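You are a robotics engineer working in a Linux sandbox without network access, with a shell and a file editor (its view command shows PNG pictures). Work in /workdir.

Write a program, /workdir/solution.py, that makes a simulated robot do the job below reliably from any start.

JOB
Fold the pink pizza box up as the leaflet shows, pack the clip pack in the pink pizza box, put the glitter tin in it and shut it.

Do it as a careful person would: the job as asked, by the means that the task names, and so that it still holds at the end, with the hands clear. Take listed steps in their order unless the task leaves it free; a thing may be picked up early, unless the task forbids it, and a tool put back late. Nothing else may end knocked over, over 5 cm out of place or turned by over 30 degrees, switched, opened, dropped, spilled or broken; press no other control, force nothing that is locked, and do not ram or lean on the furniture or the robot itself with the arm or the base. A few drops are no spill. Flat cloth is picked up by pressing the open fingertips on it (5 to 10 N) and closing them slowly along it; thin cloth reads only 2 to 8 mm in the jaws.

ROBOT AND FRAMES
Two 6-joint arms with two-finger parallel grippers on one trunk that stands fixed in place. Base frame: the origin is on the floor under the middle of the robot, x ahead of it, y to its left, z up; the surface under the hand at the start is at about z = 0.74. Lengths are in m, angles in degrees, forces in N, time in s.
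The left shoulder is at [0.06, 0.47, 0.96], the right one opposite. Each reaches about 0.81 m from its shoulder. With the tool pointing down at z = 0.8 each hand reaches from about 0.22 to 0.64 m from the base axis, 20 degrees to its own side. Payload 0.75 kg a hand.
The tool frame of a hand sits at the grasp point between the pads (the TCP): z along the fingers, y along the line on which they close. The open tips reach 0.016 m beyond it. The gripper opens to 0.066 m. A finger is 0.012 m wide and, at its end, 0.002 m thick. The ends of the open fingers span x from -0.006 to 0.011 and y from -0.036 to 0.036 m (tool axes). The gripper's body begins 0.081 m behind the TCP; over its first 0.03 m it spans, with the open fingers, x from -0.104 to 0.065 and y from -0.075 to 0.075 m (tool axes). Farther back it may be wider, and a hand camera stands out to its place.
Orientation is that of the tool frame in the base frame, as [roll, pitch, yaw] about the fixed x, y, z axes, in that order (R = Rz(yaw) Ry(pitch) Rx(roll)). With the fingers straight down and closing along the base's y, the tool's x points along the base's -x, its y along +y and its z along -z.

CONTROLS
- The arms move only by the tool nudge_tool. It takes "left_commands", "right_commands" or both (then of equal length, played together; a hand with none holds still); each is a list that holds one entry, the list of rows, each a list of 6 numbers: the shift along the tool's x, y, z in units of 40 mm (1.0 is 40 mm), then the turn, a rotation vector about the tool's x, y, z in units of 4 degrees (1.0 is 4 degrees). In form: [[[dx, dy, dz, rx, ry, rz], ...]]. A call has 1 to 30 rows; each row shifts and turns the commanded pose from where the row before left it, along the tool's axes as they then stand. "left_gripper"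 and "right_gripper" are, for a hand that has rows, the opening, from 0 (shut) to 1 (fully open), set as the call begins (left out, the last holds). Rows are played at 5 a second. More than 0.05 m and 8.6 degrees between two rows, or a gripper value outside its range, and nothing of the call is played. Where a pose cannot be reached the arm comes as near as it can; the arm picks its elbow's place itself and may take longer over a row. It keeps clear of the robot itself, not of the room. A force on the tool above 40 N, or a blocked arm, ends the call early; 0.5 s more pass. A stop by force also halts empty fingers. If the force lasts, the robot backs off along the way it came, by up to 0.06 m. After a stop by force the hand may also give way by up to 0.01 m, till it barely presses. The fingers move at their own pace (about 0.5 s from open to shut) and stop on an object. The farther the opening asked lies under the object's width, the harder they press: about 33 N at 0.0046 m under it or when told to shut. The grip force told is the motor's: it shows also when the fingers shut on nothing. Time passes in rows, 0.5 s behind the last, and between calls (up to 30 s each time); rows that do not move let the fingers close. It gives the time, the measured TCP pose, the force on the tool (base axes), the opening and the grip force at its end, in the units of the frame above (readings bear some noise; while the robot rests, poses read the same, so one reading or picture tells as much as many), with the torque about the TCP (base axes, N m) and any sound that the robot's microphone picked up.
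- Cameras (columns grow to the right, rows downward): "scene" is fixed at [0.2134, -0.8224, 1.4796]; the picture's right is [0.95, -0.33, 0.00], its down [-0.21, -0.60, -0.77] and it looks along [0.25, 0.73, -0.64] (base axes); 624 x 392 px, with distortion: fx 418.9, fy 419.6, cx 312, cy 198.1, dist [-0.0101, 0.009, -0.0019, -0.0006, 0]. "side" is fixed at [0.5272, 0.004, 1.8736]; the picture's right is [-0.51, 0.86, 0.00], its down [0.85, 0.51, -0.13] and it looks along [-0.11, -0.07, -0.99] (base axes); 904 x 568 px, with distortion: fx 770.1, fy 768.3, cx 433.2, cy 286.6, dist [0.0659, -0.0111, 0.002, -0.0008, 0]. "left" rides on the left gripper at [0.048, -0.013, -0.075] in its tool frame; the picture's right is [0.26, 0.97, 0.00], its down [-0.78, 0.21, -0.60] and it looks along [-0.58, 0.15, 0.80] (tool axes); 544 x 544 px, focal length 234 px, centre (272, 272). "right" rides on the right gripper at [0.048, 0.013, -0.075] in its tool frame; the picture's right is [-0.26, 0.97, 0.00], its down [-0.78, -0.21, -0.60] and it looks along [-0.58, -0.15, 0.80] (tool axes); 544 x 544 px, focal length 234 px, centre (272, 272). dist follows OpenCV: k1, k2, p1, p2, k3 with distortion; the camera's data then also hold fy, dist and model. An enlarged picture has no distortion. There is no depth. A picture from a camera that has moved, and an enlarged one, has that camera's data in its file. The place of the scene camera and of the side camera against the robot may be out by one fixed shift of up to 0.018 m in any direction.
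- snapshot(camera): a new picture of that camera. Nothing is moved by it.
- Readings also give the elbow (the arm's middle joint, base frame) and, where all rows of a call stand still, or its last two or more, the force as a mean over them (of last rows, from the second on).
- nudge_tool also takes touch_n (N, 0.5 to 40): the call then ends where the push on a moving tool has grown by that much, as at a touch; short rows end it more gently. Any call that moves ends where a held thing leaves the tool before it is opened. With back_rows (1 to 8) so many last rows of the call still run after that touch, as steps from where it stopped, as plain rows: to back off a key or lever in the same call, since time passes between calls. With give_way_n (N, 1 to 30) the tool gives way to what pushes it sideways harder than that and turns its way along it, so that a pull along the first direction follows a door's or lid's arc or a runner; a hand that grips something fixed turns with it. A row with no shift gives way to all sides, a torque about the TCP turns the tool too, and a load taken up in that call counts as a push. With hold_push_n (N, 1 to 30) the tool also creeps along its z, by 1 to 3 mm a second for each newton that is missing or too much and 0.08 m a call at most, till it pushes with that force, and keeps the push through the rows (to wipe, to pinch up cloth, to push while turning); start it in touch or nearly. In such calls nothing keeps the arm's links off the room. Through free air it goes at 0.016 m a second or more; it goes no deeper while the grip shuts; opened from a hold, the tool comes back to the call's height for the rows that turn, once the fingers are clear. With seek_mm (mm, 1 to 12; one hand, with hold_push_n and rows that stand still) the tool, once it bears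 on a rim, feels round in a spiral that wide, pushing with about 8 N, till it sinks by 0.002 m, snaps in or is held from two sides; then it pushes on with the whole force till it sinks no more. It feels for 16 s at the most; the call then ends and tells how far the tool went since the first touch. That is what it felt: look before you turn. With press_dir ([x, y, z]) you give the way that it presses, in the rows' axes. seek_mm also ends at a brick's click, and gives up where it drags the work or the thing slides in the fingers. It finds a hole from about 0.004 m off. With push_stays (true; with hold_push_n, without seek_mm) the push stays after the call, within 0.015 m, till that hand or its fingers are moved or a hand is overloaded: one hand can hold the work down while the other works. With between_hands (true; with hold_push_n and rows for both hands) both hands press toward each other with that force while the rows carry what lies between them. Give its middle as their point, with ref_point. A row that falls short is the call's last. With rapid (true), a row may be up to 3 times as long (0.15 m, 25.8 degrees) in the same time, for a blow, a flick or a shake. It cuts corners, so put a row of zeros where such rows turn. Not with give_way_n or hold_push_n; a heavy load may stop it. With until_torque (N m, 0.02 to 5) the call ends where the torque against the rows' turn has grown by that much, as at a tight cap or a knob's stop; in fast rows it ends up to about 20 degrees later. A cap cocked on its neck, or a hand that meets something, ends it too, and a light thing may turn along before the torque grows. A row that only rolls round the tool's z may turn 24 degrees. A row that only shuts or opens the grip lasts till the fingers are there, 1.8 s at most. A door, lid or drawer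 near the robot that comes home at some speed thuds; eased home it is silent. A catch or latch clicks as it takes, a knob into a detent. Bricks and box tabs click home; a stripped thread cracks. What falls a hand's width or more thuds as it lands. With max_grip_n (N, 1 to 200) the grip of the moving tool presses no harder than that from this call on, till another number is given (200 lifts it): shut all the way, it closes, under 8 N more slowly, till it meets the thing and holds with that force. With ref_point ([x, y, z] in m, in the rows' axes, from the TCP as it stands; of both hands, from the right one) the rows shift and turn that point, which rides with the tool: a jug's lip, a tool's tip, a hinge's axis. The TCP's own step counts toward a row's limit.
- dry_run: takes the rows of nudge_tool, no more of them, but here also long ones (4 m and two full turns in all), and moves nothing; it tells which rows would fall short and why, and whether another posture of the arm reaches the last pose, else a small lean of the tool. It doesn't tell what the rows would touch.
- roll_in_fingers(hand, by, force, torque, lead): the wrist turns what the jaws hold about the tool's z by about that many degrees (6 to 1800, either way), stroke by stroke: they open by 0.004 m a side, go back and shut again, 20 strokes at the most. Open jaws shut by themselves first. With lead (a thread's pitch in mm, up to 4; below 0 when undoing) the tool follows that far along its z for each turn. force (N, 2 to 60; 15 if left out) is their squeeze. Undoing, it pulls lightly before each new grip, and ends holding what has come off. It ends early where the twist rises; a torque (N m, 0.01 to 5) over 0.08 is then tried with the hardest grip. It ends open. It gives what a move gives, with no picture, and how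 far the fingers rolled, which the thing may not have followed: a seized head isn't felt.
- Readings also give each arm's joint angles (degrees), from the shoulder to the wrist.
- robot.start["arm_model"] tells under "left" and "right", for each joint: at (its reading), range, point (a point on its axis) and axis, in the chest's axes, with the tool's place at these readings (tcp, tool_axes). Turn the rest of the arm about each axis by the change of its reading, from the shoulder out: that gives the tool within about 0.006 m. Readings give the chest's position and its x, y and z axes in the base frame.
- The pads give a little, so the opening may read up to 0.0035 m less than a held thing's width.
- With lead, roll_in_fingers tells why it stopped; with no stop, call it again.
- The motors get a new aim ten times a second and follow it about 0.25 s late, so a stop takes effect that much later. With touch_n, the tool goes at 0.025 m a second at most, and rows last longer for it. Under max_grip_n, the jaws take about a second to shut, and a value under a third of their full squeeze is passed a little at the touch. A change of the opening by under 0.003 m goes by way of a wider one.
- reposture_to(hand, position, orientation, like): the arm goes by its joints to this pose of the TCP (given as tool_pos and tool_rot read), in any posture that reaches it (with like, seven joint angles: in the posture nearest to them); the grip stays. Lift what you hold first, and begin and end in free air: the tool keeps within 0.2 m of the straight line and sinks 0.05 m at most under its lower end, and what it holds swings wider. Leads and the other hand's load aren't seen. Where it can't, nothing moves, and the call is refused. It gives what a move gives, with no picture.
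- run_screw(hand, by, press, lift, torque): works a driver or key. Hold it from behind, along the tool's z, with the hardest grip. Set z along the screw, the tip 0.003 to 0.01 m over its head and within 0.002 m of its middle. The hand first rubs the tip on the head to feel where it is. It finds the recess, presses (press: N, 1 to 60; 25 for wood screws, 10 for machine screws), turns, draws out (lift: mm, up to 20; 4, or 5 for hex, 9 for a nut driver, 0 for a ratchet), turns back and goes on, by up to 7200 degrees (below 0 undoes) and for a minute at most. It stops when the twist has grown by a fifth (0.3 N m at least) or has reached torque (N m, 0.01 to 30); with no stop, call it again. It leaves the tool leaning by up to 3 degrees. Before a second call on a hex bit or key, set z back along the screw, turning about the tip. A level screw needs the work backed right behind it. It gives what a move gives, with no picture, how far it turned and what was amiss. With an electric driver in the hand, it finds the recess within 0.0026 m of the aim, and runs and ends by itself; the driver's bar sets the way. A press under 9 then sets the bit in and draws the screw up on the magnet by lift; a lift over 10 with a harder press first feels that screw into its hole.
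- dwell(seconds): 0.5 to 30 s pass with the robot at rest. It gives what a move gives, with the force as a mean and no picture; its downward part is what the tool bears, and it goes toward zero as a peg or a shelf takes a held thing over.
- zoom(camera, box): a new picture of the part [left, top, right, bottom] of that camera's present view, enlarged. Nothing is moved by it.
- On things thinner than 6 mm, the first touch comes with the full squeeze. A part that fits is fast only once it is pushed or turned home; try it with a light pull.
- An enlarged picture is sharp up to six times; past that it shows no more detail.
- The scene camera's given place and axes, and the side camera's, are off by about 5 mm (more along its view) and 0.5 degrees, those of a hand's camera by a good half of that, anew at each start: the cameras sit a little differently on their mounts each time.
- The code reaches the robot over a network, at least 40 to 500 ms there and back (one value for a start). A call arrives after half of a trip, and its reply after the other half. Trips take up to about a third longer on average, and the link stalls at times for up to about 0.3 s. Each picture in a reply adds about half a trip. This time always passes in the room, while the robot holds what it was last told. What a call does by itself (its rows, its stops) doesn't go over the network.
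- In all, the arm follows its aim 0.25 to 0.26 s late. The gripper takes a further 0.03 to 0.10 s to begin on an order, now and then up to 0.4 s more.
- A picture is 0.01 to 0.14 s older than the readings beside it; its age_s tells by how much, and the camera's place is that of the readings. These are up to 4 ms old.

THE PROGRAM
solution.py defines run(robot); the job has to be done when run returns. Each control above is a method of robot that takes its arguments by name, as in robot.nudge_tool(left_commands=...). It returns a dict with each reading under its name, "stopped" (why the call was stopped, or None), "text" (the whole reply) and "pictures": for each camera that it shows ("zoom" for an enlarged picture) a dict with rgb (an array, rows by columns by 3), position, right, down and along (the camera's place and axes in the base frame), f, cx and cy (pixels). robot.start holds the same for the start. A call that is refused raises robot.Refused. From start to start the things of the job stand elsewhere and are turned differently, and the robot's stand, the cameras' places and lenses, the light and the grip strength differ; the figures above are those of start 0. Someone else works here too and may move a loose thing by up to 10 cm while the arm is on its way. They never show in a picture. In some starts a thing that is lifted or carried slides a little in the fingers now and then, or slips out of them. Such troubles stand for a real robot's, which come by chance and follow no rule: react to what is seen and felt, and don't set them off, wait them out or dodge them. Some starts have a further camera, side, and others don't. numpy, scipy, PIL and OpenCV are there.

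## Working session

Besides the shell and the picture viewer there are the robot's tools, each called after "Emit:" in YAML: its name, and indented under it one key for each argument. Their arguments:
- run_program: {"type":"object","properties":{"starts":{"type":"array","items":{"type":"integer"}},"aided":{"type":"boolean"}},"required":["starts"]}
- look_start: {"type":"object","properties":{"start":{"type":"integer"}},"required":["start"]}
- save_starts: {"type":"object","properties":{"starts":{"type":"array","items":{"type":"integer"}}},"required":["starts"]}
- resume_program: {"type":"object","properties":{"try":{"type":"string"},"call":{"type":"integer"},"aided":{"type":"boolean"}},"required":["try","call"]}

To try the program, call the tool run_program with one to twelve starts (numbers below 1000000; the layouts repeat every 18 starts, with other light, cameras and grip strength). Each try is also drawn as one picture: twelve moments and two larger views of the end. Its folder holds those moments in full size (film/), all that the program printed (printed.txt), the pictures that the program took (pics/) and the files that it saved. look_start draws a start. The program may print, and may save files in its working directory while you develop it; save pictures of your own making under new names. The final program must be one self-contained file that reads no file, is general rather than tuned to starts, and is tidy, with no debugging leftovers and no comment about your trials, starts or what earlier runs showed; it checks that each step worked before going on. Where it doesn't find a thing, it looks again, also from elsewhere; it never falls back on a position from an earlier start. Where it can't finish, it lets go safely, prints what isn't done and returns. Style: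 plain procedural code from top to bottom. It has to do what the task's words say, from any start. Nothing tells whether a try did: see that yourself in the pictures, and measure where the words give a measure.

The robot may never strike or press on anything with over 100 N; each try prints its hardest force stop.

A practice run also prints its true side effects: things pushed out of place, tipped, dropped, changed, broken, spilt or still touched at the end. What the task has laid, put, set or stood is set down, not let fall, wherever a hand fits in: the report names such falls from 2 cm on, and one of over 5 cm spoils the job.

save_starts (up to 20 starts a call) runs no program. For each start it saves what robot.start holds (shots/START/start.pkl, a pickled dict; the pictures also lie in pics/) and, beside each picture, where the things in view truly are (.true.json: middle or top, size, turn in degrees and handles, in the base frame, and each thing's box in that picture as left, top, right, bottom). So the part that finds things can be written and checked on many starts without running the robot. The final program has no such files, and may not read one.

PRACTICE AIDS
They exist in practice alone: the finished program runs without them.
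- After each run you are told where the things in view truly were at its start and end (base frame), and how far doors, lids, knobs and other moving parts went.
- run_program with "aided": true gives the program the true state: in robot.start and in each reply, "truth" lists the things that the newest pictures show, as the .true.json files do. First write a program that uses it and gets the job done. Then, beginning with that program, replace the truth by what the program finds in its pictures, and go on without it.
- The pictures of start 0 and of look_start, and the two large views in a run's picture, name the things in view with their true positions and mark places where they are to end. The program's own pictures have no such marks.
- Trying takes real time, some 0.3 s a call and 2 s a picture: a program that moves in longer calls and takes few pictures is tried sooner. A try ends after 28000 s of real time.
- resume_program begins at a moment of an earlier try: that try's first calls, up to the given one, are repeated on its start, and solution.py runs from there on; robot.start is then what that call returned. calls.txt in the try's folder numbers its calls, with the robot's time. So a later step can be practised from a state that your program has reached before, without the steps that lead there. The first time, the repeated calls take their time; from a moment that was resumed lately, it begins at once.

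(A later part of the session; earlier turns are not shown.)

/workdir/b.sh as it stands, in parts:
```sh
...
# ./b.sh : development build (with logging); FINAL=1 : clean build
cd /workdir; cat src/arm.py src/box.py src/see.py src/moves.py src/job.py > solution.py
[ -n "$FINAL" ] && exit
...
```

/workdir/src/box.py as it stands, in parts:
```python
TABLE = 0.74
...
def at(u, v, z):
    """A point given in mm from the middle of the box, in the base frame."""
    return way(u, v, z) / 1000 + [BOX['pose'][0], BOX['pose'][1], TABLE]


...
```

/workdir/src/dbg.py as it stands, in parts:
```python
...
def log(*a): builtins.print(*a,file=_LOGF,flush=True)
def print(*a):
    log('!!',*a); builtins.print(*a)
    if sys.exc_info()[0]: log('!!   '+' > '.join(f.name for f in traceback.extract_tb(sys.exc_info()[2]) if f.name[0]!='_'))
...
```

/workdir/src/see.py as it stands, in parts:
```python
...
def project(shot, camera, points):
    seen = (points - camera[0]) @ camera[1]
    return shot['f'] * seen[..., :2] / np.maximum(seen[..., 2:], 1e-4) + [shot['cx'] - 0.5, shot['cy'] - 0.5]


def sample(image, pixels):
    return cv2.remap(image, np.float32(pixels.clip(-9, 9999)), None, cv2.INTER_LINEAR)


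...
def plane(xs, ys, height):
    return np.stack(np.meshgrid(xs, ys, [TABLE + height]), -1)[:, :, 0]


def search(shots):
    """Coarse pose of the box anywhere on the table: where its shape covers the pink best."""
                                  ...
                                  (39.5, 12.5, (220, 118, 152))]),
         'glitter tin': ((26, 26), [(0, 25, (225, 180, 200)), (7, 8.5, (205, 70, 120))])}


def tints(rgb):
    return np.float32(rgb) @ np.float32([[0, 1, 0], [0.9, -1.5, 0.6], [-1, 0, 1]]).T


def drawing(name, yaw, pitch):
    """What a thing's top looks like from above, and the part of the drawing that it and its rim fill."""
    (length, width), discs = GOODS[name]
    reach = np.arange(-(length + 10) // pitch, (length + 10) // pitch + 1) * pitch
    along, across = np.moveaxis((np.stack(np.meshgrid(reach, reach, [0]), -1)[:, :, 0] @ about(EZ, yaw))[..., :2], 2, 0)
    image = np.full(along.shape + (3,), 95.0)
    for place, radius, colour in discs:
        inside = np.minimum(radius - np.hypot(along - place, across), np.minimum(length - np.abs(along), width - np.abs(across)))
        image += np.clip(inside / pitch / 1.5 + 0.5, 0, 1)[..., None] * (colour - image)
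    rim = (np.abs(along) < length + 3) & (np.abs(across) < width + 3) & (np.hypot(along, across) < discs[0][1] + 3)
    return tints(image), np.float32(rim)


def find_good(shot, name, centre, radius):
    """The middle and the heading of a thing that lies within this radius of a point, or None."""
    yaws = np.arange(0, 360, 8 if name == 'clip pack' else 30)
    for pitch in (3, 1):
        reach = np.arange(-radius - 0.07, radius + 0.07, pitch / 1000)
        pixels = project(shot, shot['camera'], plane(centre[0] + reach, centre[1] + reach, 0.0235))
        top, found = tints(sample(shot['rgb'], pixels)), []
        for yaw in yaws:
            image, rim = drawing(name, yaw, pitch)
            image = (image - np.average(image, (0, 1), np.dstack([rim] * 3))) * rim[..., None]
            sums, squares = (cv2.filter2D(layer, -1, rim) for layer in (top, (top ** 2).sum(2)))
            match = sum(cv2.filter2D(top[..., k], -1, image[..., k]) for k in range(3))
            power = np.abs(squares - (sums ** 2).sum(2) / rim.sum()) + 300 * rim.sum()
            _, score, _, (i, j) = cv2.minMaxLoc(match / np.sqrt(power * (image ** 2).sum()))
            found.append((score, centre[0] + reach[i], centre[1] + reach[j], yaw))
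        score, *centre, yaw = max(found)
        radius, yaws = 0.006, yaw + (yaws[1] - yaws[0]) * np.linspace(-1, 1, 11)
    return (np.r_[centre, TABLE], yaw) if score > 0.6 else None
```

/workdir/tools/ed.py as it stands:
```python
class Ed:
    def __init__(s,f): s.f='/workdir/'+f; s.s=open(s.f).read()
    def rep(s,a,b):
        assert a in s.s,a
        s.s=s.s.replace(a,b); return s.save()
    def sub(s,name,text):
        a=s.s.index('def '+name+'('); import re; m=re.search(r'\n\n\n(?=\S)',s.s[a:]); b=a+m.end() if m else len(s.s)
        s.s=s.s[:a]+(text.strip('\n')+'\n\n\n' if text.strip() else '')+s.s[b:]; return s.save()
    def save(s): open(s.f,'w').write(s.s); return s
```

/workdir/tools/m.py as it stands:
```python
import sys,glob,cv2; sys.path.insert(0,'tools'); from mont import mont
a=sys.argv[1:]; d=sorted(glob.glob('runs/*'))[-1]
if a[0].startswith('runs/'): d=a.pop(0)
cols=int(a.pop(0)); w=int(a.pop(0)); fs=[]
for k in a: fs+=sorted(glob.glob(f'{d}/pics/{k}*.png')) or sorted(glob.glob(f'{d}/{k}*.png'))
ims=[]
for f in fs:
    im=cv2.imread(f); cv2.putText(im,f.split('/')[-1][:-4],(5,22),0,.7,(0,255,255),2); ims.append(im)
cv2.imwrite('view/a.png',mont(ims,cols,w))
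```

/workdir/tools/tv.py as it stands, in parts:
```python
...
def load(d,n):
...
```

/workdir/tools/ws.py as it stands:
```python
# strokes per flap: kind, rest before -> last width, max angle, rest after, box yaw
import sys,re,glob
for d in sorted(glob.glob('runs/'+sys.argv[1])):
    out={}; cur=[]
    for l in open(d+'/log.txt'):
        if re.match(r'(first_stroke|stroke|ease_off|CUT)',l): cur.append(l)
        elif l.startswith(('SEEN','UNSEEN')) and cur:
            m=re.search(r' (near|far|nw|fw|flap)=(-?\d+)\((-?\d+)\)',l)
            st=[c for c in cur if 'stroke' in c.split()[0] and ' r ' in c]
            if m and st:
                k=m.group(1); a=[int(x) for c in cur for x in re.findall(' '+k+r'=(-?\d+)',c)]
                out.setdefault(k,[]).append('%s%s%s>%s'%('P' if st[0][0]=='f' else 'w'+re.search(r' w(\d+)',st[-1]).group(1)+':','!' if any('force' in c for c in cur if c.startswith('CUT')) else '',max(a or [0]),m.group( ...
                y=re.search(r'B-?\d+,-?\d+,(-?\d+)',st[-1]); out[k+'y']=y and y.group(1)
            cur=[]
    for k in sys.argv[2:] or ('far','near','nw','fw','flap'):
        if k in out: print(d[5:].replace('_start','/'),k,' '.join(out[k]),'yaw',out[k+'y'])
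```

```bash
cd /workdir && python3 tools/ws.py '041*' flap; sed -n '/^def crease/,/^def fold_ear/p' src/moves.py | tail -22;  sed -n '/^def fold_ear/,/^# The front wall/p' src/moves.py | head -14
```

```text
041/200 flap P43>18 w36:70>36 w6:145>76 yaw 1
041/201 flap P43>18 w41:77>39 w8:151>81 yaw 3
041/203 flap P43>17 w37:68>34 w12:140>73 yaw 1
041/204 flap P41>16 w39:68>35 w8:150>80 yaw 1
041/205 flap P42>17 w41:76>36 w8:149>77 yaw 1
041/206 flap P43>17 w40:75>36 w8:149>79 yaw 1
041/208 flap P42>17 w41:75>37 w8:149>81 yaw 1
041/211 flap P41>16 w39:68>35 w8:149>79 yaw 0
041/214 flap P42>16 w38:67>32 w5:134>74 yaw 5
041/216 flap P43>18 w38:71>35 w9:153>81 yaw 1
041/217 flap P42>16 w39:70>34 w6:146>76 yaw 1
            return False
        if not count or not is_over(hand, (at(*place, 0), R), 0.06, 25):
            fly(hand, (at(*place, 0), R), 0.13)
        if count and flat:
            first_stroke(hand, at(*place, 0), out, about(cross(out, EZ), next(rolls)) @ R, length, force)
        elif count:
            stroke(hand, at(*place, 3) - out * inset + EZ * tip_down(R), out, R, steps, force - 4 * (rest > 12))
            bend += 4 * (rest > 55)
        force = max(21, force - 2 * (WORLD['overloads'] > overloads))
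        loose = [swing(name, 0, 108)] + [swing(ear, -60, 0) for ear in family(name)[1:] if rest > 25]
        look(hand, *place, *(loose if count or not flat else []), here=True)
    raise Setback('the %s does not stay up' % name)


def against(point, normal, R, depth):
    """Pose at which the shut fingers touch a point from behind the normal, this far up from their tips."""
    n = unit(R.T @ normal * [1, 1, 0])
    reach = abs(n[1]) * (0.002 + 0.41 * depth) + abs(n[0]) * (0.005 + (0.2 if n[0] > 0 else 0.38) * depth)
    return point + R @ (EZ * depth - n * reach), R


def fold_ear(hand, side, end, bend):
def fold_ear(hand, side, end, bend):
    """Sweep an ear round its hinge with the shut fingertips."""
    ear, point = '%s %s ear' % (side, end), np.array([SIGNS[side] * 149, 138 if end == 'front' else -138, 0])
    angles = np.r_[BOX['angles'][ear] - 22, np.linspace(BOX['angles'][ear], bend, 11)]
    edge = [on(ear, point, {ear: angle}) for angle in angles]
    normals = [unit(on(ear, point + EZ, {ear: angle}) - place) for angle, place in zip(angles, edge)]
    choices = []
    for tilt in (0, 8, 16, 24, 32, 40):
        for skew in (0, 35, -35):
            for roll in (0, 60, -60, 120, -120):
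                R = leaning(hand, edge[5], tilt, roll, skew)
                choices.append(([against(place, normal, R, 0.022) for place, normal in zip(edge, normals)], tilt / 60))
    poses = easiest(hand, choices)
    fly(hand, poses[0], 0.08)
```

```bash
cd /workdir && python3 tools/ws.py '041*' far near; sed -n '/CP find_blank/,/CP side_walls/p' runs/041_start213/log.txt | grep -v '^rise' | cut -c1-150 | tail -42
```

```text
041/200 far P42>16 w46:65>30 w35:92>43 w3:137>75 w14:144>82 w19:146>84 w18:148>86 yaw -6
041/200 near P39>15 w44:59>28 w40:80>40 w6:137>74 w24:137>78 w7:!160>90 yaw 0
041/201 far P42>17 w45:62>31 w2:!134>71 w11:145>83 w19:147>86 yaw -5
041/201 near P39>16 w43:62>30 w2:134>74 w6:!149>87 yaw -1
041/203 far P42>16 w45:!57>30 w38:93>48 w6:138>75 w8:147>85 yaw 3
041/203 near P39>15 w43:58>28 w33:84>44 w6:136>75 w6:!154>89 yaw 0
041/204 far P14>14 w45:60>28 w37:76>37 w2:133>70 w7:145>82 w16:146>85 yaw 17
041/204 near P41>16 w45:64>32 w2:133>72 w18:148>84 w7:!161>92 yaw -1
041/205 far P43>17 w41:63>31 w9:136>72 w14:148>85 yaw 5
041/205 near P38>14 w43:59>29 w37:82>39 w2:134>75 w7:!153>88 yaw -1
041/206 far P42>16 w44:56>29 w37:36>36 w1:133>72 w10:145>83 w18:149>87 yaw 0
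041/206 near P40>15 w43:59>28 w38:84>42 w3:137>74 w17:152>86 yaw -1
041/208 far P41>16 w45:63>30 w38:95>49 w5:138>76 w15:145>84 w19:148>86 yaw 11
041/208 near P40>15 w43:61>29 w39:80>43 w7:137>74 w6:!157>89 yaw 0
041/211 far P42>17 w45:62>30 w34:79>42 w5:135>73 w11:145>83 yaw 6
041/211 near P39>15 w43:59>28 w39:82>40 w4:139>77 w6:!153>88 yaw 0
041/213 far P43>17 w44:28>28 w37:74>35 w39:85>43 w4:138>75 yaw -2
041/213 near P40>15 w43:59>26 w39:81>37 w2:132>71 w15:146>82 w5:!153>88 yaw -11
041/214 far P40>15 w44:27>27 w42:80>38 w2:134>69 w8:145>83 w51:!113>83 w19:149>86 yaw -1
041/214 near P39>14 w43:57>27 w39:!60>40 w1:136>72 w17:148>84 w7:!161>92 yaw 3
041/216 far P41>16 w50:29>29 w48:52>35 w2:133>70 w10:145>82 w10:150>88 yaw -4
041/216 near P40>16 w44:63>31 w39:89>44 w66:!0>44 w6:138>76 w5:!149>86 yaw -3
041/217 far P40>15 w46:62>29 w1:128>68 w26:130>73 w10:147>85 w18:149>87 yaw -3
041/217 near P40>15 w43:59>28 w37:87>45 w9:138>75 w7:!158>89 yaw -2
bear n125 t213 r 122,-61,1 e-1,-1,-2 F1,-0,21 w65.9  B353,-192,0
stroke n126 t214 r 118,-61,1 e-2,-1,-2 F1,0,23 w57.0  B353,-192,0
CUT n127 row 7 (right hand): the held thing left the tool; the commanded pose is no
CUT n128 row 1 (right hand): the held thing left the tool; the commanded pose is no
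stroke n128 t218 l 0,184,8 e0,0,0 F1,1,3 w66.1 far=28 B349,-193,-1
stroke n128 t218 r 114,-62,19 e0,0,0 F1,0,-1 w44.2  B349,-193,-1
ease_off n129 t219 r 109,-64,18 e1,-4,-2 F3,1,3 w43.5  B348,-193,-1
ease_off n130 t220 r 118,-63,16 e-4,-3,-3 F-9,-5,19 w65.9  B343,-191,-2
ease_off n131 t222 r 123,-60,53 e-1,0,-1 F-3,-2,0 w66.1  B344,-191,-2
SEEN n133 r 113/116 P352,-191,-2 d8,-0 far=29(28) nbe=-8(-18) 0.7s
bear n134 t227 r 119,-60,14 e-1,0,-1 F1,1,0 w66.1  B344,-191,-2
bear n135 t228 r 118,-61,1 e-2,-1,-2 F-1,-1,22 w66.1  B344,-191,-2
stroke n136 t229 r 113,-61,1 e-2,-1,-2 F0,-0,21 w56.3  B344,-191,-2
stroke n137 t232 r 106,-62,17 e3,-2,-1 F5,2,18 w37.2 far=74 B336,-191,-3
ease_off n138 t233 r 101,-62,16 e0,-2,-2 F4,1,4 w37.8 far=35 B331,-192,-3
ease_off n139 t235 r 113,-61,16 e-4,-1,-3 F-8,-4,17 w65.6  B326,-192,-2
ease_off n140 t236 r 119,-61,51 e-0,-1,-3 F-2,-1,1 w65.9  B326,-192,-2
UNSEEN n142 r 56/102 P351,-192,-2 d26,-0 far=65(35)~5 ffe=3(0)~3 fbe=1(0) nbe=-8(-18) 3.8s
UNSEEN n144 r 54/102 P351,-191,-2 d26,1 far=83(35)~5 ffe=-2(0)~3 fbe=1(0) nbe=-8(-18) 3.9s
UNSEEN n146 r 40/61 P353,-187,-2 d27,4 far=76(35)~5 ffe=-60(0)~8 fbe=5(0)~3 nbe=-8(-18) 3.7s
UNSEEN n148 r 82/122 P351,-192,-2 d25,-1 far=71(35)~5 ffe=3(0)~4 fbe=1(0) nbe=-8(-18) 4.2s
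SEEN n150 r 140/196 P335,-192,-2 d10,-0 far=20(35)~4 ffe=-60(0)~8 fbe=-1(0)~3 nbe=-8(-18) 4.1s
bear n152 t274 r 123,-60,14 e-0,-0,-0 F-0,1,2 w65.9  B326,-192,-2
bear n153 t275 r 121,-61,1 e-1,-1,-1 F1,-0,20 w65.6  B326,-192,-2
stroke n154 t277 r 115,-61,1 e-4,-1,-2 F-1,-1,24 w50.8  B327,-192,-2
stroke n155 t279 r 106,-60,17 e-2,0,-2 F-0,-1,23 w39.9 far=85 B327,-192,-2
ease_off n156 t280 r 105,-59,17 e-0,1,-2 F4,2,5 w40.5 far=83 B326,-192,-2
ease_off n157 t281 r 114,-59,16 e-6,1,-3 F-8,-4,18 w65.6 far=43 B321,-193,-2
ease_off n158 t282 r 122,-61,52 e-1,-1,-2 F-2,-1,0 w65.6  B322,-193,-2
SEEN n160 r 106/108 P329,-192,-2 d7,1 far=42(43) nbe=-8(-18) 0.6s
bear n161 t287 r 113,-60,14 e0,-0,-1 F1,0,1 w65.6  B322,-193,-2
bear n162 t289 r 112,-61,1 e-1,-1,-2 F-0,-1,21 w65.6  B322,-193,-2
stroke n163 t290 r 105,-61,1 e-4,-1,-2 F-1,-0,23 w51.5 far=47 B322,-193,-2
stroke n164 t292 r 92,-60,14 e-2,-0,-2 F-1,-0,23 w29.7 far=111 B322,-193,-2
stroke n165 t294 r 88,-60,9 e1,0,-1 F6,2,22 w11.4 far=136 B322,-193,-2
stroke n166 t295 r 90,-60,11 e7,-0,4 F7,2,24 w4.6 far=138 fbe=-3 ffe=-3 B322,-193,-2
ease_off n167 t296 r 88,-60,10 e7,-0,3 F6,3,13 w5.0 far=136 B318,-194,-2
ease_off n168 t298 r 92,-61,13 e-2,-1,-3 F0,-0,4 w34.8 far=93 fbe=-1 ffe=-1 B313,-194,-2
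ease_off n169 t299 r 106,-60,17 e-4,-0,-2 F-3,-2,5 w65.5 far=75 B311,-193,-2
ease_off n170 t301 r 112,-61,52 e-1,-1,-2 F-3,-1,1 w65.5  B311,-193,-2
SEEN n172 r 75/99 P330,-192,-2 d20,0 far=89(75) ffe=-0(-1)~8 fbe=-24(-1)~8 nbe=-8(-18) 3.5s
CP side_walls 173 t308
```

```bash
cd /workdir && sed -n '/CP back_wall/,$p' runs/041_start217/log.txt | grep -v '^rise' | cut -c1-150 | head -32; grep -h GOOD runs/041*/log.txt | grep None | wc -l;  grep -c 'GOOD.*None' runs/041*/log.txt | tr '\n' ' '; ls runs/041_start217/pics | tail -70 | grep png | tr '\n' ' '
```

```text
CP back_wall 472 t762
open_jaws n475 t768 l -61,155,210 e0,2,-9 F1,-1,-1 w65.4 back=24 B393,-94,0
SEEN n476 l 250/252 P391,-95,0 d-1,-1  0.3s
GOOD n478 clip pack (array([364., 239.]), 226) (array([366., 236., 754.]), 226.0, 0)
GOOD n480 clip pack (array([364., 237.]), 226) (array([366., 236., 754.]), 226.0, 0)
stow n481 t781 l -27,333,10 e-1,1,-1 F1,-0,1 w65.4  B393,-94,0 c-24,331,14,0 g69,415,14,0
stow n482 t782 l -28,334,10 e-1,1,-1 F-0,0,4 w47.9  B393,-94,0 c-27,333,14,0 g69,415,14,0
stow n483 t784 l -26,334,76 e0,2,-2 F0,0,-3 w47.9  B393,-94,0 c-25,334,80,1 g69,415,14,0
stow n484 t788 l -43,15,76 e-1,0,-2 F-4,5,0 w47.9  B393,-94,0 c-43,15,79,0 g69,415,14,0
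stow n485 t789 l -44,16,10 e-2,1,2 F-2,3,7 w47.9  B393,-94,0 c-44,16,13,0 g69,415,14,0
release n486 t790 l -43,17,6 e-1,2,-2 F-1,2,3 w66.2  B391,-94,1 c-45,16,13,0 g69,415,14,0
release n487 t792 l -41,27,40 e1,2,-1 F3,-4,-2 w66.2  B390,-93,1 c-46,18,13,0 g69,415,14,0
GOOD n489 clip pack None (array([346., -78., 753.]), -90.0, 0)
GOOD n491 clip pack None (array([346., -78., 753.]), -90.0, 0)
GOOD n493 clip pack None (array([346., -78., 753.]), -90.0, 0)
GOOD n495 clip pack None (array([346., -78., 753.]), -90.0, 0)
GOOD n497 clip pack None (array([346., -78., 753.]), -90.0, 0)
GOOD n499 clip pack None (array([346., -78., 753.]), -90.0, 0)
GOOD n501 clip pack None (array([346., -78., 753.]), -90.0, 0)
!! Setback at packing the clip pack: the clip pack is not found.
!!   run > clip_pack > stow > locate
SEEN n506 l 239/246 P389,-93,1 d-1,-1  0.3s
GOOD n508 clip pack None (array([346., -78., 753.]), -90.0, 0)
GOOD n510 clip pack None (array([346., -78., 753.]), -90.0, 0)
GOOD n512 clip pack None (array([346., -78., 753.]), -90.0, 0)
GOOD n514 clip pack None (array([346., -78., 753.]), -90.0, 0)
GOOD n516 clip pack None (array([346., -78., 753.]), -90.0, 0)
GOOD n518 clip pack None (array([346., -78., 753.]), -90.0, 0)
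!! Setback at packing the clip pack: the clip pack is not found.
!!   run > clip_pack > stow > locate
SEEN n522 l 241/246 P389,-93,1 d-1,-1  0.3s
GOOD n524 clip pack None (array([346., -78., 753.]), -90.0, 0)
30
runs/041_start200/log.txt:0 runs/041_start201/log.txt:2 runs/041_start203/log.txt:1 runs/041_start204/log.txt:0 runs/041_start205/log.txt:2 runs/041_start206/log.txt:0 runs/041_start208/log.txt:0 runs/041_start211/log.txt:0 runs/041_start213/log.txt:0 runs/041_start214/log.txt:0 runs/041_start216/log.txt:0 runs/041_start217/log.txt:25 498_right.png 500_right.png 504_right.png 517_right.png 526_left.png 528_left.png 530_left.png 540_left.png 542_left.png 544_left.png 546_left.png 548_left.png 550_left.png 552_left.png 558_left.png 560_left.png 562_left.png 564_left.png 566_left.png 568_left.png 570_left.png 574_left.png 576_left.png 579_left.png 581_left.png 583_left.png 585_left.png 587_left.png 591_left.png 593_left.png 595_left.png 597_left.png 600_left.png 602_left.png 604_left.png 
```

```bash
cd /workdir && python3 tools/m.py runs/041_start217 4 420 530 540 542 544 546 548 550 552; ls tools; cat tools/good*.py 2>/dev/null | head -40
```

```text
cal.py
calib.py
calib2.py
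col.py
ed.py
fake.py
fing.py
fitk.py
fp.py
geo.py
gmove.py
lid.py
m.py
maps.py
mont.py
ov.py
ps.py
rect.py
see.py
servo.py
servo2.py
servo3.py
sim.py
tc.py
tg.py
trace.py
trk.py
tv.py
ws.py
```

View /workdir/view/a.png

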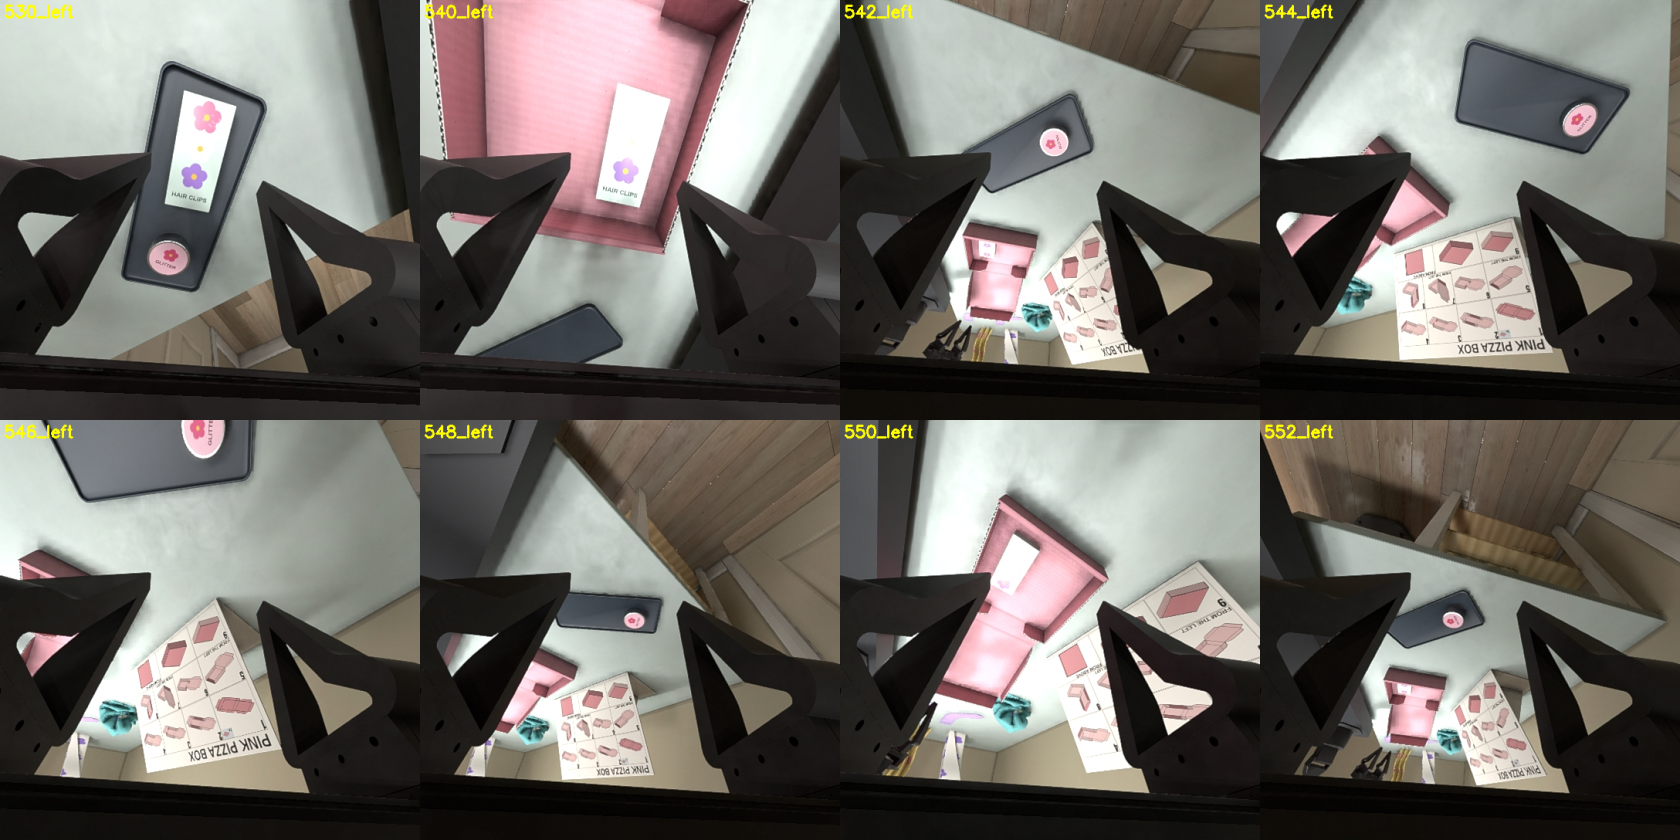

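```bash
cd /workdir && cp src/see.py /tmp/see_old.py && PYTHONPATH=tools python3 - <<'E'
from ed import Ed
e=Ed('src/see.py')
e.rep("""         'glitter tin': ((26, 26), [(0, 25, (225, 180, 200)), (7, 8.5, (205, 70, 120))])}
""","""         'glitter tin': ((26, 26), [(0, 25, (225, 180, 200)), (7, 8.5, (205, 70, 120))])}
TRAY_GREY, CARD_PINK = (95, 95, 95), (205, 130, 150)
""")
e.rep("def drawing(name, yaw, pitch):","def drawing(name, yaw, pitch, ground):")
e.rep("image = np.full(along.shape + (3,), 95.0)","image = np.full(along.shape + (3,), ground, float)")
e.sub('find_good','''
def match_print(shot, name, centre, radius, ground):
    """How well a thing on this ground matches the picture within this distance of a point, its middle and its heading."""
    yaws = np.arange(0, 360, 8 if name == 'clip pack' else 30)
    for pitch in (3, 1):
        reach = np.arange(-radius - 0.07, radius + 0.07, pitch / 1000)
        pixels = project(shot, shot['camera'], plane(centre[0] + reach, centre[1] + reach, 0.0235))
        top, near, found = tints(sample(shot['rgb'], pixels)), np.uint8(np.abs(reach) <= radius), []
        for yaw in yaws:
            image, rim = drawing(name, yaw, pitch, ground)
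            image = (image - np.average(image, (0, 1), np.dstack([rim] * 3))) * rim[..., None]
            sums, squares = (cv2.filter2D(layer, -1, rim) for layer in (top, (top ** 2).sum(2)))
            match = sum(cv2.filter2D(top[..., k], -1, image[..., k]) for k in range(3))
            power = np.abs(squares - (sums ** 2).sum(2) / rim.sum()) + 300 * rim.sum()
            _, score, _, (i, j) = cv2.minMaxLoc(match / np.sqrt(power * (image ** 2).sum()), np.outer(near, near))
            found.append((score, centre[0] + reach[i], centre[1] + reach[j], yaw))
        score, *centre, yaw = max(found)
        radius, yaws = 0.012, yaw + (yaws[1] - yaws[0]) * np.linspace(-1, 1, 11)
    return score, np.r_[centre, TABLE], yaw


def find_good(shot, name, centre, radius):
    """The middle and the heading of a thing that lies within this distance of a point or in the box, or None."""
    for place, distance, ground in ((centre, radius, TRAY_GREY), (at(0, 0, 0), 0.075, CARD_PINK)):
        score, middle, heading = match_print(shot, name, place, distance, ground)
        if score > 0.6:
            return middle, heading
    return None
''')
E
cat > tools/tg2.py <<'E'
import sys,re; sys.path.insert(0,'/workdir/tools')
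from tv import *
for d in sorted(sum([glob.glob('runs/'+g) for g in sys.argv[1:]],[])):
    k=0
    for l in open(d+'/log.txt'):
        m=re.match(r'GOOD n(\d+) (clip pack|glitter tin)',l)
        if not m: continue
        k+=1
        if k>12: break
        shot,_,_,_,_,truth=load(d,int(m[1])); name=m[2]; t=[x for x in truth if x['name']==name]
        c=np.array(t[0]['centre']) if t else None
        inside=c is not None and np.linalg.norm((c-at(0,0,0))[:2])<.1
        s2,c2,_=match_print(shot,name,at(0,0,0),.075,CARD_PINK)
        out='%s %s %s h%.0f %s pink %.2f'%(d[5:8]+d[14:],m[1],name[0],(shot['camera'][0][2]-TABLE)*1000,'IN ' if inside else 'out',s2)
        if inside:
            s1,c1,_=match_print(shot,name,c,.1,TRAY_GREY); out+=' e%.0f grey %.2f e%.0f'%(np.linalg.norm((c2-c)[:2])*1000,s1,np.linalg.norm((c1-c)[:2])*1000)
        if inside or s2>.5: print(out,flush=True)
E
(python3 tools/tg2.py '041*' > /tmp/g1 & python3 tools/tg2.py '038*' > /tmp/g2; wait); cat /tmp/g1 /tmp/g2 | sort -k5,5 -k3,3 -k7,7 | cut -c1-70
```

```text
041217 512 c h343 IN  pink 0.12 e53 grey 0.26 e93
041217 495 c h343 IN  pink 0.13 e53 grey 0.26 e93
041217 510 c h341 IN  pink 0.23 e96 grey 0.37 e96
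041217 493 c h341 IN  pink 0.24 e94 grey 0.37 e95
041217 497 c h346 IN  pink 0.24 e72 grey 0.34 e65
041217 501 c h337 IN  pink 0.40 e10 grey 0.42 e9
041217 491 c h339 IN  pink 0.41 e3 grey 0.41 e3
041217 508 c h335 IN  pink 0.46 e3 grey 0.46 e2
041217 499 c h342 IN  pink 0.52 e1 grey 0.50 e1
0386 541 c h206 IN  pink 0.57 e2 grey 0.53 e3
041217 489 c h213 IN  pink 0.58 e1 grey 0.53 e1
041204 477 c h209 IN  pink 0.61 e3 grey 0.60 e3
041201 497 c h183 IN  pink 0.62 e5 grey 0.60 e4
041203 448 c h202 IN  pink 0.63 e5 grey 0.61 e4
03814 507 c h207 IN  pink 0.68 e4 grey 0.68 e4
0386 543 c h329 IN  pink 0.68 e3 grey 0.73 e3
0385 440 c h204 IN  pink 0.70 e4 grey 0.71 e4
0389 480 c h179 IN  pink 0.72 e5 grey 0.73 e6
041214 587 c h183 IN  pink 0.72 e10 grey 0.72 e10
041205 516 c h186 IN  pink 0.73 e6 grey 0.73 e6
03811 504 c h341 IN  pink 0.74 e6 grey 0.80 e6
0382 447 c h182 IN  pink 0.74 e2 grey 0.74 e2
0383 445 c h177 IN  pink 0.74 e5 grey 0.75 e4
03816 530 c h184 IN  pink 0.75 e2 grey 0.75 e3
03811 506 c h205 IN  pink 0.77 e6 grey 0.81 e6
03811 515 c h213 IN  pink 0.77 e7 grey 0.78 e7
03812 474 c h179 IN  pink 0.77 e1 grey 0.76 e1
041200 481 c h213 IN  pink 0.77 e2 grey 0.79 e2
041206 486 c h212 IN  pink 0.77 e5 grey 0.81 e5
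041208 479 c h205 IN  pink 0.77 e1 grey 0.79 e1
0384 441 c h210 IN  pink 0.79 e5 grey 0.79 e5
041211 468 c h209 IN  pink 0.79 e4 grey 0.80 e4
03817 485 c h211 IN  pink 0.80 e1 grey 0.82 e1
041216 505 c h205 IN  pink 0.80 e5 grey 0.82 e4
041200 497 g h176 IN  pink 0.65 e3 grey 0.73 e3
0385 456 g h171 IN  pink 0.66 e4 grey 0.72 e4
03816 546 g h174 IN  pink 0.67 e3 grey 0.72 e2
0384 459 g h172 IN  pink 0.67 e4 grey 0.68 e5
03814 523 g h173 IN  pink 0.68 e4 grey 0.72 e4
0382 463 g h171 IN  pink 0.68 e3 grey 0.72 e3
0383 465 g h169 IN  pink 0.68 e7 grey 0.69 e6
0386 558 g h171 IN  pink 0.68 e4 grey 0.73 e4
041203 466 g h169 IN  pink 0.68 e4 grey 0.74 e4
041205 534 g h176 IN  pink 0.68 e5 grey 0.71 e5
041204 493 g h173 IN  pink 0.69 e5 grey 0.74 e5
03811 531 g h172 IN  pink 0.70 e9 grey 0.73 e9
041206 502 g h174 IN  pink 0.70 e5 grey 0.74 e4
041208 495 g h170 IN  pink 0.70 e1 grey 0.74 e1
041211 484 g h173 IN  pink 0.70 e3 grey 0.74 e3
041201 517 g h173 IN  pink 0.71 e6 grey 0.72 e6
03812 490 g h168 IN  pink 0.72 e2 grey 0.71 e1
041216 521 g h171 IN  pink 0.72 e3 grey 0.75 e3
03817 501 g h173 IN  pink 0.73 e2 grey 0.76 e2
0389 496 g h170 IN  pink 0.73 e7 grey 0.76 e7
041214 603 g h172 IN  pink 0.82 e11 grey 0.70 e10
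03817 490 g h333 out pink 0.50
0384 446 g h329 out pink 0.50
03811 520 g h331 out pink 0.51
0383 450 g h329 out pink 0.51
041211 473 g h330 out pink 0.51
041216 510 g h328 out pink 0.51
03812 481 g h164 out pink 0.54
03816 535 g h330 out pink 0.55
0386 547 g h331 out pink 0.55
041205 521 g h333 out pink 0.55
041214 592 g h330 out pink 0.56
03812 479 g h331 out pink 0.57
0382 452 g h333 out pink 0.57
041203 453 g h326 out pink 0.57
041204 482 g h331 out pink 0.57
0385 445 g h327 out pink 0.58
03814 512 g h330 out pink 0.60
0389 485 g h332 out pink 0.60
```

```bash
cd /workdir && cp /tmp/see_old.py src/see.py && PYTHONPATH=tools python3 - <<'E'
from ed import Ed
e=Ed('src/see.py')
e.sub('find_good','''
def find_good(shot, name, centre, radius, least=0.6):
    """The middle and the heading of a thing whose print matches at least this well within this distance of a point, or None."""
    yaws = np.arange(0, 360, 8 if name == 'clip pack' else 30)
    for pitch in (3, 1):
        reach = np.arange(-radius - 0.07, radius + 0.07, pitch / 1000)
        pixels = project(shot, shot['camera'], plane(centre[0] + reach, centre[1] + reach, 0.0235))
        top, near, found = tints(sample(shot['rgb'], pixels)), np.uint8(np.abs(reach) <= radius), []
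        for yaw in yaws:
            image, rim = drawing(name, yaw, pitch)
            image = (image - np.average(image, (0, 1), np.dstack([rim] * 3))) * rim[..., None]
            sums, squares = (cv2.filter2D(layer, -1, rim) for layer in (top, (top ** 2).sum(2)))
            match = sum(cv2.filter2D(top[..., k], -1, image[..., k]) for k in range(3))
            power = np.abs(squares - (sums ** 2).sum(2) / rim.sum()) + 300 * rim.sum()
            _, score, _, (i, j) = cv2.minMaxLoc(match / np.sqrt(power * (image ** 2).sum()), np.outer(near, near))
            found.append((score, centre[0] + reach[i], centre[1] + reach[j], yaw))
        score, *centre, yaw = max(found)
        radius, yaws = 0.01, yaw + (yaws[1] - yaws[0]) * np.linspace(-1, 1, 11)
    return (np.r_[centre, TABLE], yaw) if score > least else None
''')
E
cat > tools/tg2.py <<'E'
import sys,re; sys.path.insert(0,'/workdir/tools')
import tv
from tv import *
src=open('src/see.py').read(); src=src[src.index('def find_good'):].replace('return (np.r_[centre, TABLE], yaw) if score > least else None','return score,np.r_[centre, TABLE], yaw'); exec(src,tv.__dict__)
for d in sorted(sum([glob.glob('runs/'+g) for g in sys.argv[1:]],[])):
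    L=open(d+'/log.txt').read(); o=[]
    for cp,name,spots in (('back_wall','clip pack',[(42,15),(-42,15)]),('clip_pack','glitter tin',[(42,35),(-42,35)])):
        m=re.search(r'CP %s.*?\nSEEN n(\d+)'%cp,L,re.S)
        if m:
            shot=load(d,int(m[1]))[0]; o+=['%s%.2f'%(name[0],tv.find_good(shot,name,at(u,v,0),.02)[0]) for u,v in spots]
    print(d[5:],*o,flush=True)
E
(python3 tools/tg2.py '041*' > /tmp/g1 & python3 tools/tg2.py '038*' > /tmp/g2; wait); cat /tmp/g1 /tmp/g2
```

```text
041_start200 c0.15 c0.12 g0.13 g0.52
041_start201 c0.17 c0.13 g0.12 g0.54
041_start203 c0.11 c0.12 g0.13 g0.36
041_start204 c0.15 c0.18 g0.14 g0.38
041_start205 c0.17 c0.13 g0.12 g0.37
041_start206 c0.14 c0.12 g0.12 g0.53
041_start208 c0.15 c0.14 g0.11 g0.52
041_start211 c0.15 c0.13 g0.12 g0.53
041_start213
041_start214 c0.22 c0.25 g0.19 g0.39
041_start216 c0.19 c0.14 g0.11 g0.54
041_start217 c0.28 c0.28
038_start10
038_start11 c0.16 c0.13 g0.12 g0.53
038_start12 c0.11 c0.14 g0.11 g0.35
038_start14 c0.16 c0.13 g0.13 g0.37
038_start16 c0.16 c0.11 g0.11 g0.35
038_start17 c0.18 c0.15 g0.13 g0.52
038_start2 c0.16 c0.11 g0.13 g0.36
038_start3 c0.17 c0.15 g0.13 g0.53
038_start4 c0.19 c0.13 g0.14 g0.49
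038_start5 c0.14 c0.11 g0.13 g0.37
038_start6 c0.16 c0.15 g0.13 g0.34
038_start9 c0.14 c0.13 g0.11 g0.37
```

```bash
cd /workdir && for s in 201 205; do echo == $s; sed -n '/CP front_wall/,/CP inner_wall/p' runs/041_start$s/log.txt | grep -v '^rise' | cut -c1-160 | sed -n '/^roll_front/,$p' | head -48; done
```

```text
== 201
roll_front n220 t413 l -0,227,42 e-0,2,-1 F-1,2,2 w49.6  B341,-100,0
roll_front n221 t415 l 1,109,65 e1,3,-3 F-3,5,5 w49.7 ffe=91 front=91 inner=13 top=22 B341,-100,0
roll_front n222 t416 l 1,101,58 e1,1,-2 F-2,4,7 w50.0 nfe=91 top=37 B341,-100,0
roll_front n223 t418 l 1,99,54 e1,-0,-0 F-2,3,7 w50.2 ffe=92 top=50 B341,-100,0
roll_front n224 t419 l 0,97,52 e0,-2,-1 F3,-3,8 w29.7 inner=9 nfe=93 top=59 B341,-100,0
roll_front n225 t420 l -0,100,34 e-0,0,-2 F-0,3,15 w29.8 far=91 front=88 inner=20 near=90 nfe=90 top=97 B341,-100,0
roll_front n226 t422 l -5,92,33 e-5,-2,-2 F-2,2,4 w40.1 ffe=91 front=90 inner=18 B341,-100,0
roll_front n227 t424 l -4,93,28 e-4,-1,0 F-4,7,9 w35.1 inner=33 B341,-100,0
roll_front n228 t425 l -1,94,24 e-1,-1,7 F-0,2,8 w30.4 inner=41 B341,-100,0
seat_tabs n229 t427 l 0,98,23 e0,1,12 F-8,13,19 w20.3 inner=58 B341,-100,0
seat_tabs n230 t429 l 1,99,24 e1,1,11 F-4,7,12 w18.6  B341,-101,0
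seat_tabs n231 t430 l 1,98,22 e1,-0,11 F-9,15,17 w20.9 inner=59 B342,-101,0
seat_tabs n232 t432 l 1,99,24 e1,1,10 F-4,7,12 w18.7  B342,-101,0
seat_tabs n233 t434 l 1,98,22 e1,-1,11 F-7,14,18 w21.5  B342,-101,0
seat_tabs n234 t436 l 2,99,23 e2,2,9 F-4,8,13 w18.1 ffe=90 inner=63 top=96 B342,-101,0
seat_tabs n235 t438 l 2,98,20 e2,-1,9 F-6,11,14 w21.3 far=89 inner=69 top=90 B342,-101,0
seat_tabs n236 t440 l 2,99,21 e2,2,6 F-2,4,7 w17.5 inner=72 B342,-101,0
seat_tabs n237 t443 l 2,99,18 e2,-1,7 F-6,11,10 w21.2 ffe=92 inner=78 near=89 nfe=92 top=84 B342,-101,0
seat_tabs n238 t445 l 3,101,18 e3,3,3 F-1,3,6 w14.2 ffe=90 inner=97 nfe=90 top=74 B342,-101,0
seat_tabs n239 t447 l 3,102,15 e3,1,4 F-6,12,9 w16.3 far=88 ffe=91 inner=100 nfe=91 top=71 B342,-101,0
seat_tabs n240 t449 l 3,102,13 e3,2,2 F2,-2,7 w15.2 ffe=90 nfe=90 top=73 B342,-101,0
!! Setback at the inner wall and its tabs: the left hand has no hold on the front.
!!   run > inner_wall > roll_front > seat_tabs > check_hold
release n241 t450 l 1,102,13 e1,2,2 F1,0,-0 w66.3 far=86 ffe=88 front=58 inner=56 near=87 nfe=88 top=56 B342,-101,0
release n242 t452 l 1,99,41 e1,2,-5 F0,-0,-2 w66.3 front=61 B342,-101,0
SEEN n250 l 135/187 P337,-106,0 d-3,-4 front=31(52) top=45(56)~6 inner=64(56)~7 5.1s
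stand_on n252 t475 r -2,-44,7 e-2,1,-0 F-2,-2,4 w65.6  B340,-103,0
stand_on n253 t476 r -1,-44,7 e-1,1,-1 F-2,-2,17 w65.6  B341,-102,0
stand_on n254 t477 r -1,-44,6 e-1,1,-1 F-3,-1,24 w65.6  B341,-102,0
SEEN n256 l 117/149 P337,-106,0 d-3,-5 front=52(52) top=46(56)~6 inner=65(56)~6 4.8s
roll_front n258 t487 l -0,132,51 e-0,1,-2 F-1,2,1 w61.6  B341,-102,0
roll_front n259 t490 l -0,90,59 e-0,2,-3 F-3,5,1 w62.3 ffe=89 front=85 B341,-102,0
roll_front n260 t491 l 0,104,42 e0,5,-10 F-0,2,2 w26.5 front=81 inner=58 nfe=90 top=58 B341,-102,0
roll_front n261 t493 l -2,102,26 e-2,3,-10 F1,-0,6 w28.9 far=89 front=87 inner=80 near=89 top=69 B341,-102,0
roll_front n262 t495 l -4,95,29 e-4,0,-7 F-1,4,2 w40.1 front=83 inner=65 top=65 B341,-102,0
roll_front n263 t497 l -3,95,22 e-3,1,-6 F-1,3,3 w34.2 far=88 front=88 inner=72 near=88 top=72 B341,-102,0
roll_front n264 t499 l -1,95,17 e-1,1,-1 F2,-2,0 w29.7 ffe=90 front=89 inner=76 top=75 B341,-102,0
seat_tabs n265 t500 l 0,100,16 e0,3,4 F-7,13,10 w18.2 ffe=92 front=91 inner=87 nfe=92 top=78 B341,-103,0
seat_tabs n266 t502 l 1,103,16 e1,4,3 F-2,6,5 w10.5 ffe=90 inner=108 nfe=90 top=70 B341,-103,0
seat_tabs n267 t504 l 1,104,15 e1,1,3 F-5,9,8 w10.3 inner=109 B342,-103,0
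seat_tabs n268 t505 l 1,103,14 e1,0,1 F4,-5,2 w11.4  B342,-103,0
NOTE n269  heard: click, click
seat_tabs n269 t507 l 1,105,12 e1,3,1 F-7,12,7 w9.4 far=89 inner=100 near=89 top=81 B341,-103,0
seat_tabs n270 t509 l 1,105,12 e1,2,0 F1,-1,6 w9.2  B341,-103,0
release n271 t510 l 1,105,11 e1,2,-0 F2,-3,-1 w30.6 front=90 inner=99 B341,-103,0
release n272 t511 l -1,100,44 e-1,0,-2 F0,-0,-2 w30.6  B341,-103,0
open_jaws n279 t523 l -42,142,169 e0,2,-9 F1,-2,-2 w65.9  B338,-106,0
SEEN n280 l 142/152 P335,-110,0 d-2,-5 front=89(90) top=81(80)~8 inner=98(99)~8 1.5s
== 205
roll_front n223 t374 l -1,227,42 e-1,2,-1 F-1,2,1 w49.8  B337,-107,0
roll_front n224 t376 l -1,110,62 e-1,4,-7 F-2,3,0 w50.2 front=62 B340,-109,0
roll_front n225 t378 l 1,104,53 e1,4,-7 F-2,3,2 w50.3 front=64 B340,-109,0
roll_front n226 t379 l -0,105,47 e-0,5,-8 F-2,4,1 w50.3 front=60 B340,-109,0
roll_front n227 t380 l -2,106,40 e-2,7,-12 F1,2,2 w28.4 front=70 B340,-109,0
roll_front n228 t381 l -6,109,18 e-6,10,-18 F-2,2,2 w28.5 front=48 B340,-109,0
roll_front n229 t383 l -4,98,27 e-4,4,-8 F-2,5,0 w40.7 front=70 inner=3 top=3 B340,-109,0
roll_front n230 t385 l -2,97,22 e-1,3,-5 F-2,7,4 w34.3 ffe=88 front=80 B340,-109,0
roll_front n231 t386 l -2,96,14 e-2,2,-3 F2,-3,-1 w28.7  B340,-109,0
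seat_tabs n232 t387 l 2,102,13 e2,5,2 F-6,13,9 w2.2 ffe=97 front=91 inner=1 nfe=103 top=1 B342,-111,-1
seat_tabs n233 t389 l 1,105,14 e1,-2,2 F5,-8,-2 w2.0 ffe=88 front=81 nfe=89 B341,-111,-1
seat_tabs n234 t390 l -1,104,14 e-1,-3,2 F-1,3,3 w2.0 ffe=90 front=90 nfe=90 B340,-110,0
seat_tabs n235 t392 l -1,104,13 e-1,-3,1 F0,-0,15 w2.9  B340,-110,0
!! Setback at the inner wall and its tabs: the left hand has no hold on the front.
!!   run > inner_wall > roll_front > seat_tabs > check_hold
release n236 t393 l -1,104,13 e-1,-3,1 F-1,3,4 w65.9 ffe=89 front=85 inner=6 nfe=89 top=6 B340,-110,0
release n237 t394 l -4,106,43 e1,2,-4 F2,-1,-2 w65.9 ffe=87 front=68 inner=2 top=2 B340,-110,0
SEEN n245 l 228/235 P340,-109,0 d3,2 front=49(48) top=1(1)~5 inner=1(1)~5 1.8s
stand_on n247 t412 r -0,-45,6 e-0,-0,-1 F-1,-1,2 w65.4  B338,-112,0
stand_on n248 t412 r 1,-45,5 e1,0,-1 F1,-1,16 w65.9  B338,-112,0
stand_on n249 t414 r 1,-45,5 e1,0,-1 F-1,-0,21 w65.9  B338,-112,0
SEEN n251 l 201/205 P341,-110,0 d4,2 front=47(48) top=4(1)~6 inner=-1(1)~5 1.6s
TIGHT left roll_front 5 room 8 ease 0.84
roll_front n253 t421 l -0,213,57 e-0,0,-0 F-1,2,1 w49.8  B338,-112,0
roll_front n254 t423 l 1,108,65 e1,1,-3 F-3,5,4 w49.8 ffe=92 front=91 inner=13 nfe=94 top=20 B338,-112,0
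roll_front n255 t424 l 1,100,59 e1,-0,-1 F-2,2,7 w50.5 top=33 B338,-112,0
roll_front n256 t425 l 1,97,54 e1,-2,-0 F-1,1,7 w50.4 ffe=94 top=47 B338,-112,0
roll_front n257 t426 l -1,99,51 e-1,0,-1 F2,-1,7 w28.3 inner=9 nfe=92 top=52 B338,-112,0
roll_front n258 t428 l -1,99,34 e-1,-1,-2 F-2,3,14 w28.8 far=92 front=88 inner=15 near=90 top=97 B338,-112,0
roll_front n259 t430 l -1,93,34 e-1,-1,-1 F-1,4,6 w39.4 inner=14 B338,-112,0
roll_front n260 t431 l -1,92,30 e-1,-2,2 F-3,4,8 w34.1 ffe=93 inner=28 B338,-112,0
CUT n261 row 2 (left hand): the held thing left the tool; the commanded pose is now
CUT n262 row 1 (left hand): the held thing left the tool; the commanded pose is now
roll_front n262 t434 r 0,-45,6 e0,0,0 F-0,-1,5 w65.8 ffe=92 front=90 inner=34 nfe=90 B339,-112,0
roll_front n262 t434 l 0,93,29 e0,0,0 F-1,2,0 w29.5  B339,-112,0
seat_tabs n263 t436 l 6,93,28 e6,-4,17 F-5,10,20 w16.1 inner=59 B342,-119,-1
seat_tabs n264 t438 l 6,94,30 e6,-6,17 F2,-2,11 w14.4 ffe=90 front=89 inner=63 B342,-119,-1
seat_tabs n265 t439 l 6,94,28 e6,-7,17 F-3,8,19 w16.3  B342,-119,-1
seat_tabs n266 t441 l 6,94,30 e6,-6,17 F2,-2,11 w14.2 far=90 inner=66 top=94 B342,-119,-1
seat_tabs n267 t443 l 6,94,28 e6,-7,17 F-4,8,18 w16.3  B342,-119,-1
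seat_tabs n268 t445 l 6,94,30 e6,-6,17 F1,-3,11 w14.0 inner=69 top=92 B342,-119,-1
seat_tabs n269 t447 l 6,94,27 e6,-7,16 F-2,5,17 w16.5  B342,-119,-1
seat_tabs n270 t449 l 7,95,28 e7,-5,14 F3,-3,8 w12.1 far=89 inner=102 near=89 top=72 B342,-119,-1
seat_tabs n271 t451 l 6,96,25 e6,-6,14 F-1,4,15 w12.0 ffe=91 front=90 inner=104 top=70 B342,-119,-1
seat_tabs n272 t453 l 4,96,24 e4,-6,11 F4,-8,5 w12.8 ffe=90 inner=106 top=68 B341,-118,-1
seat_tabs n273 t456 l 4,99,21 e4,-3,10 F-2,4,15 w9.6 inner=109 top=71 B341,-118,-1
NOTE n274  heard: click, click
seat_tabs n274 t457 l 3,99,18 e3,-4,7 F4,-8,8 w9.6 inner=100 top=80 B340,-117,0
```

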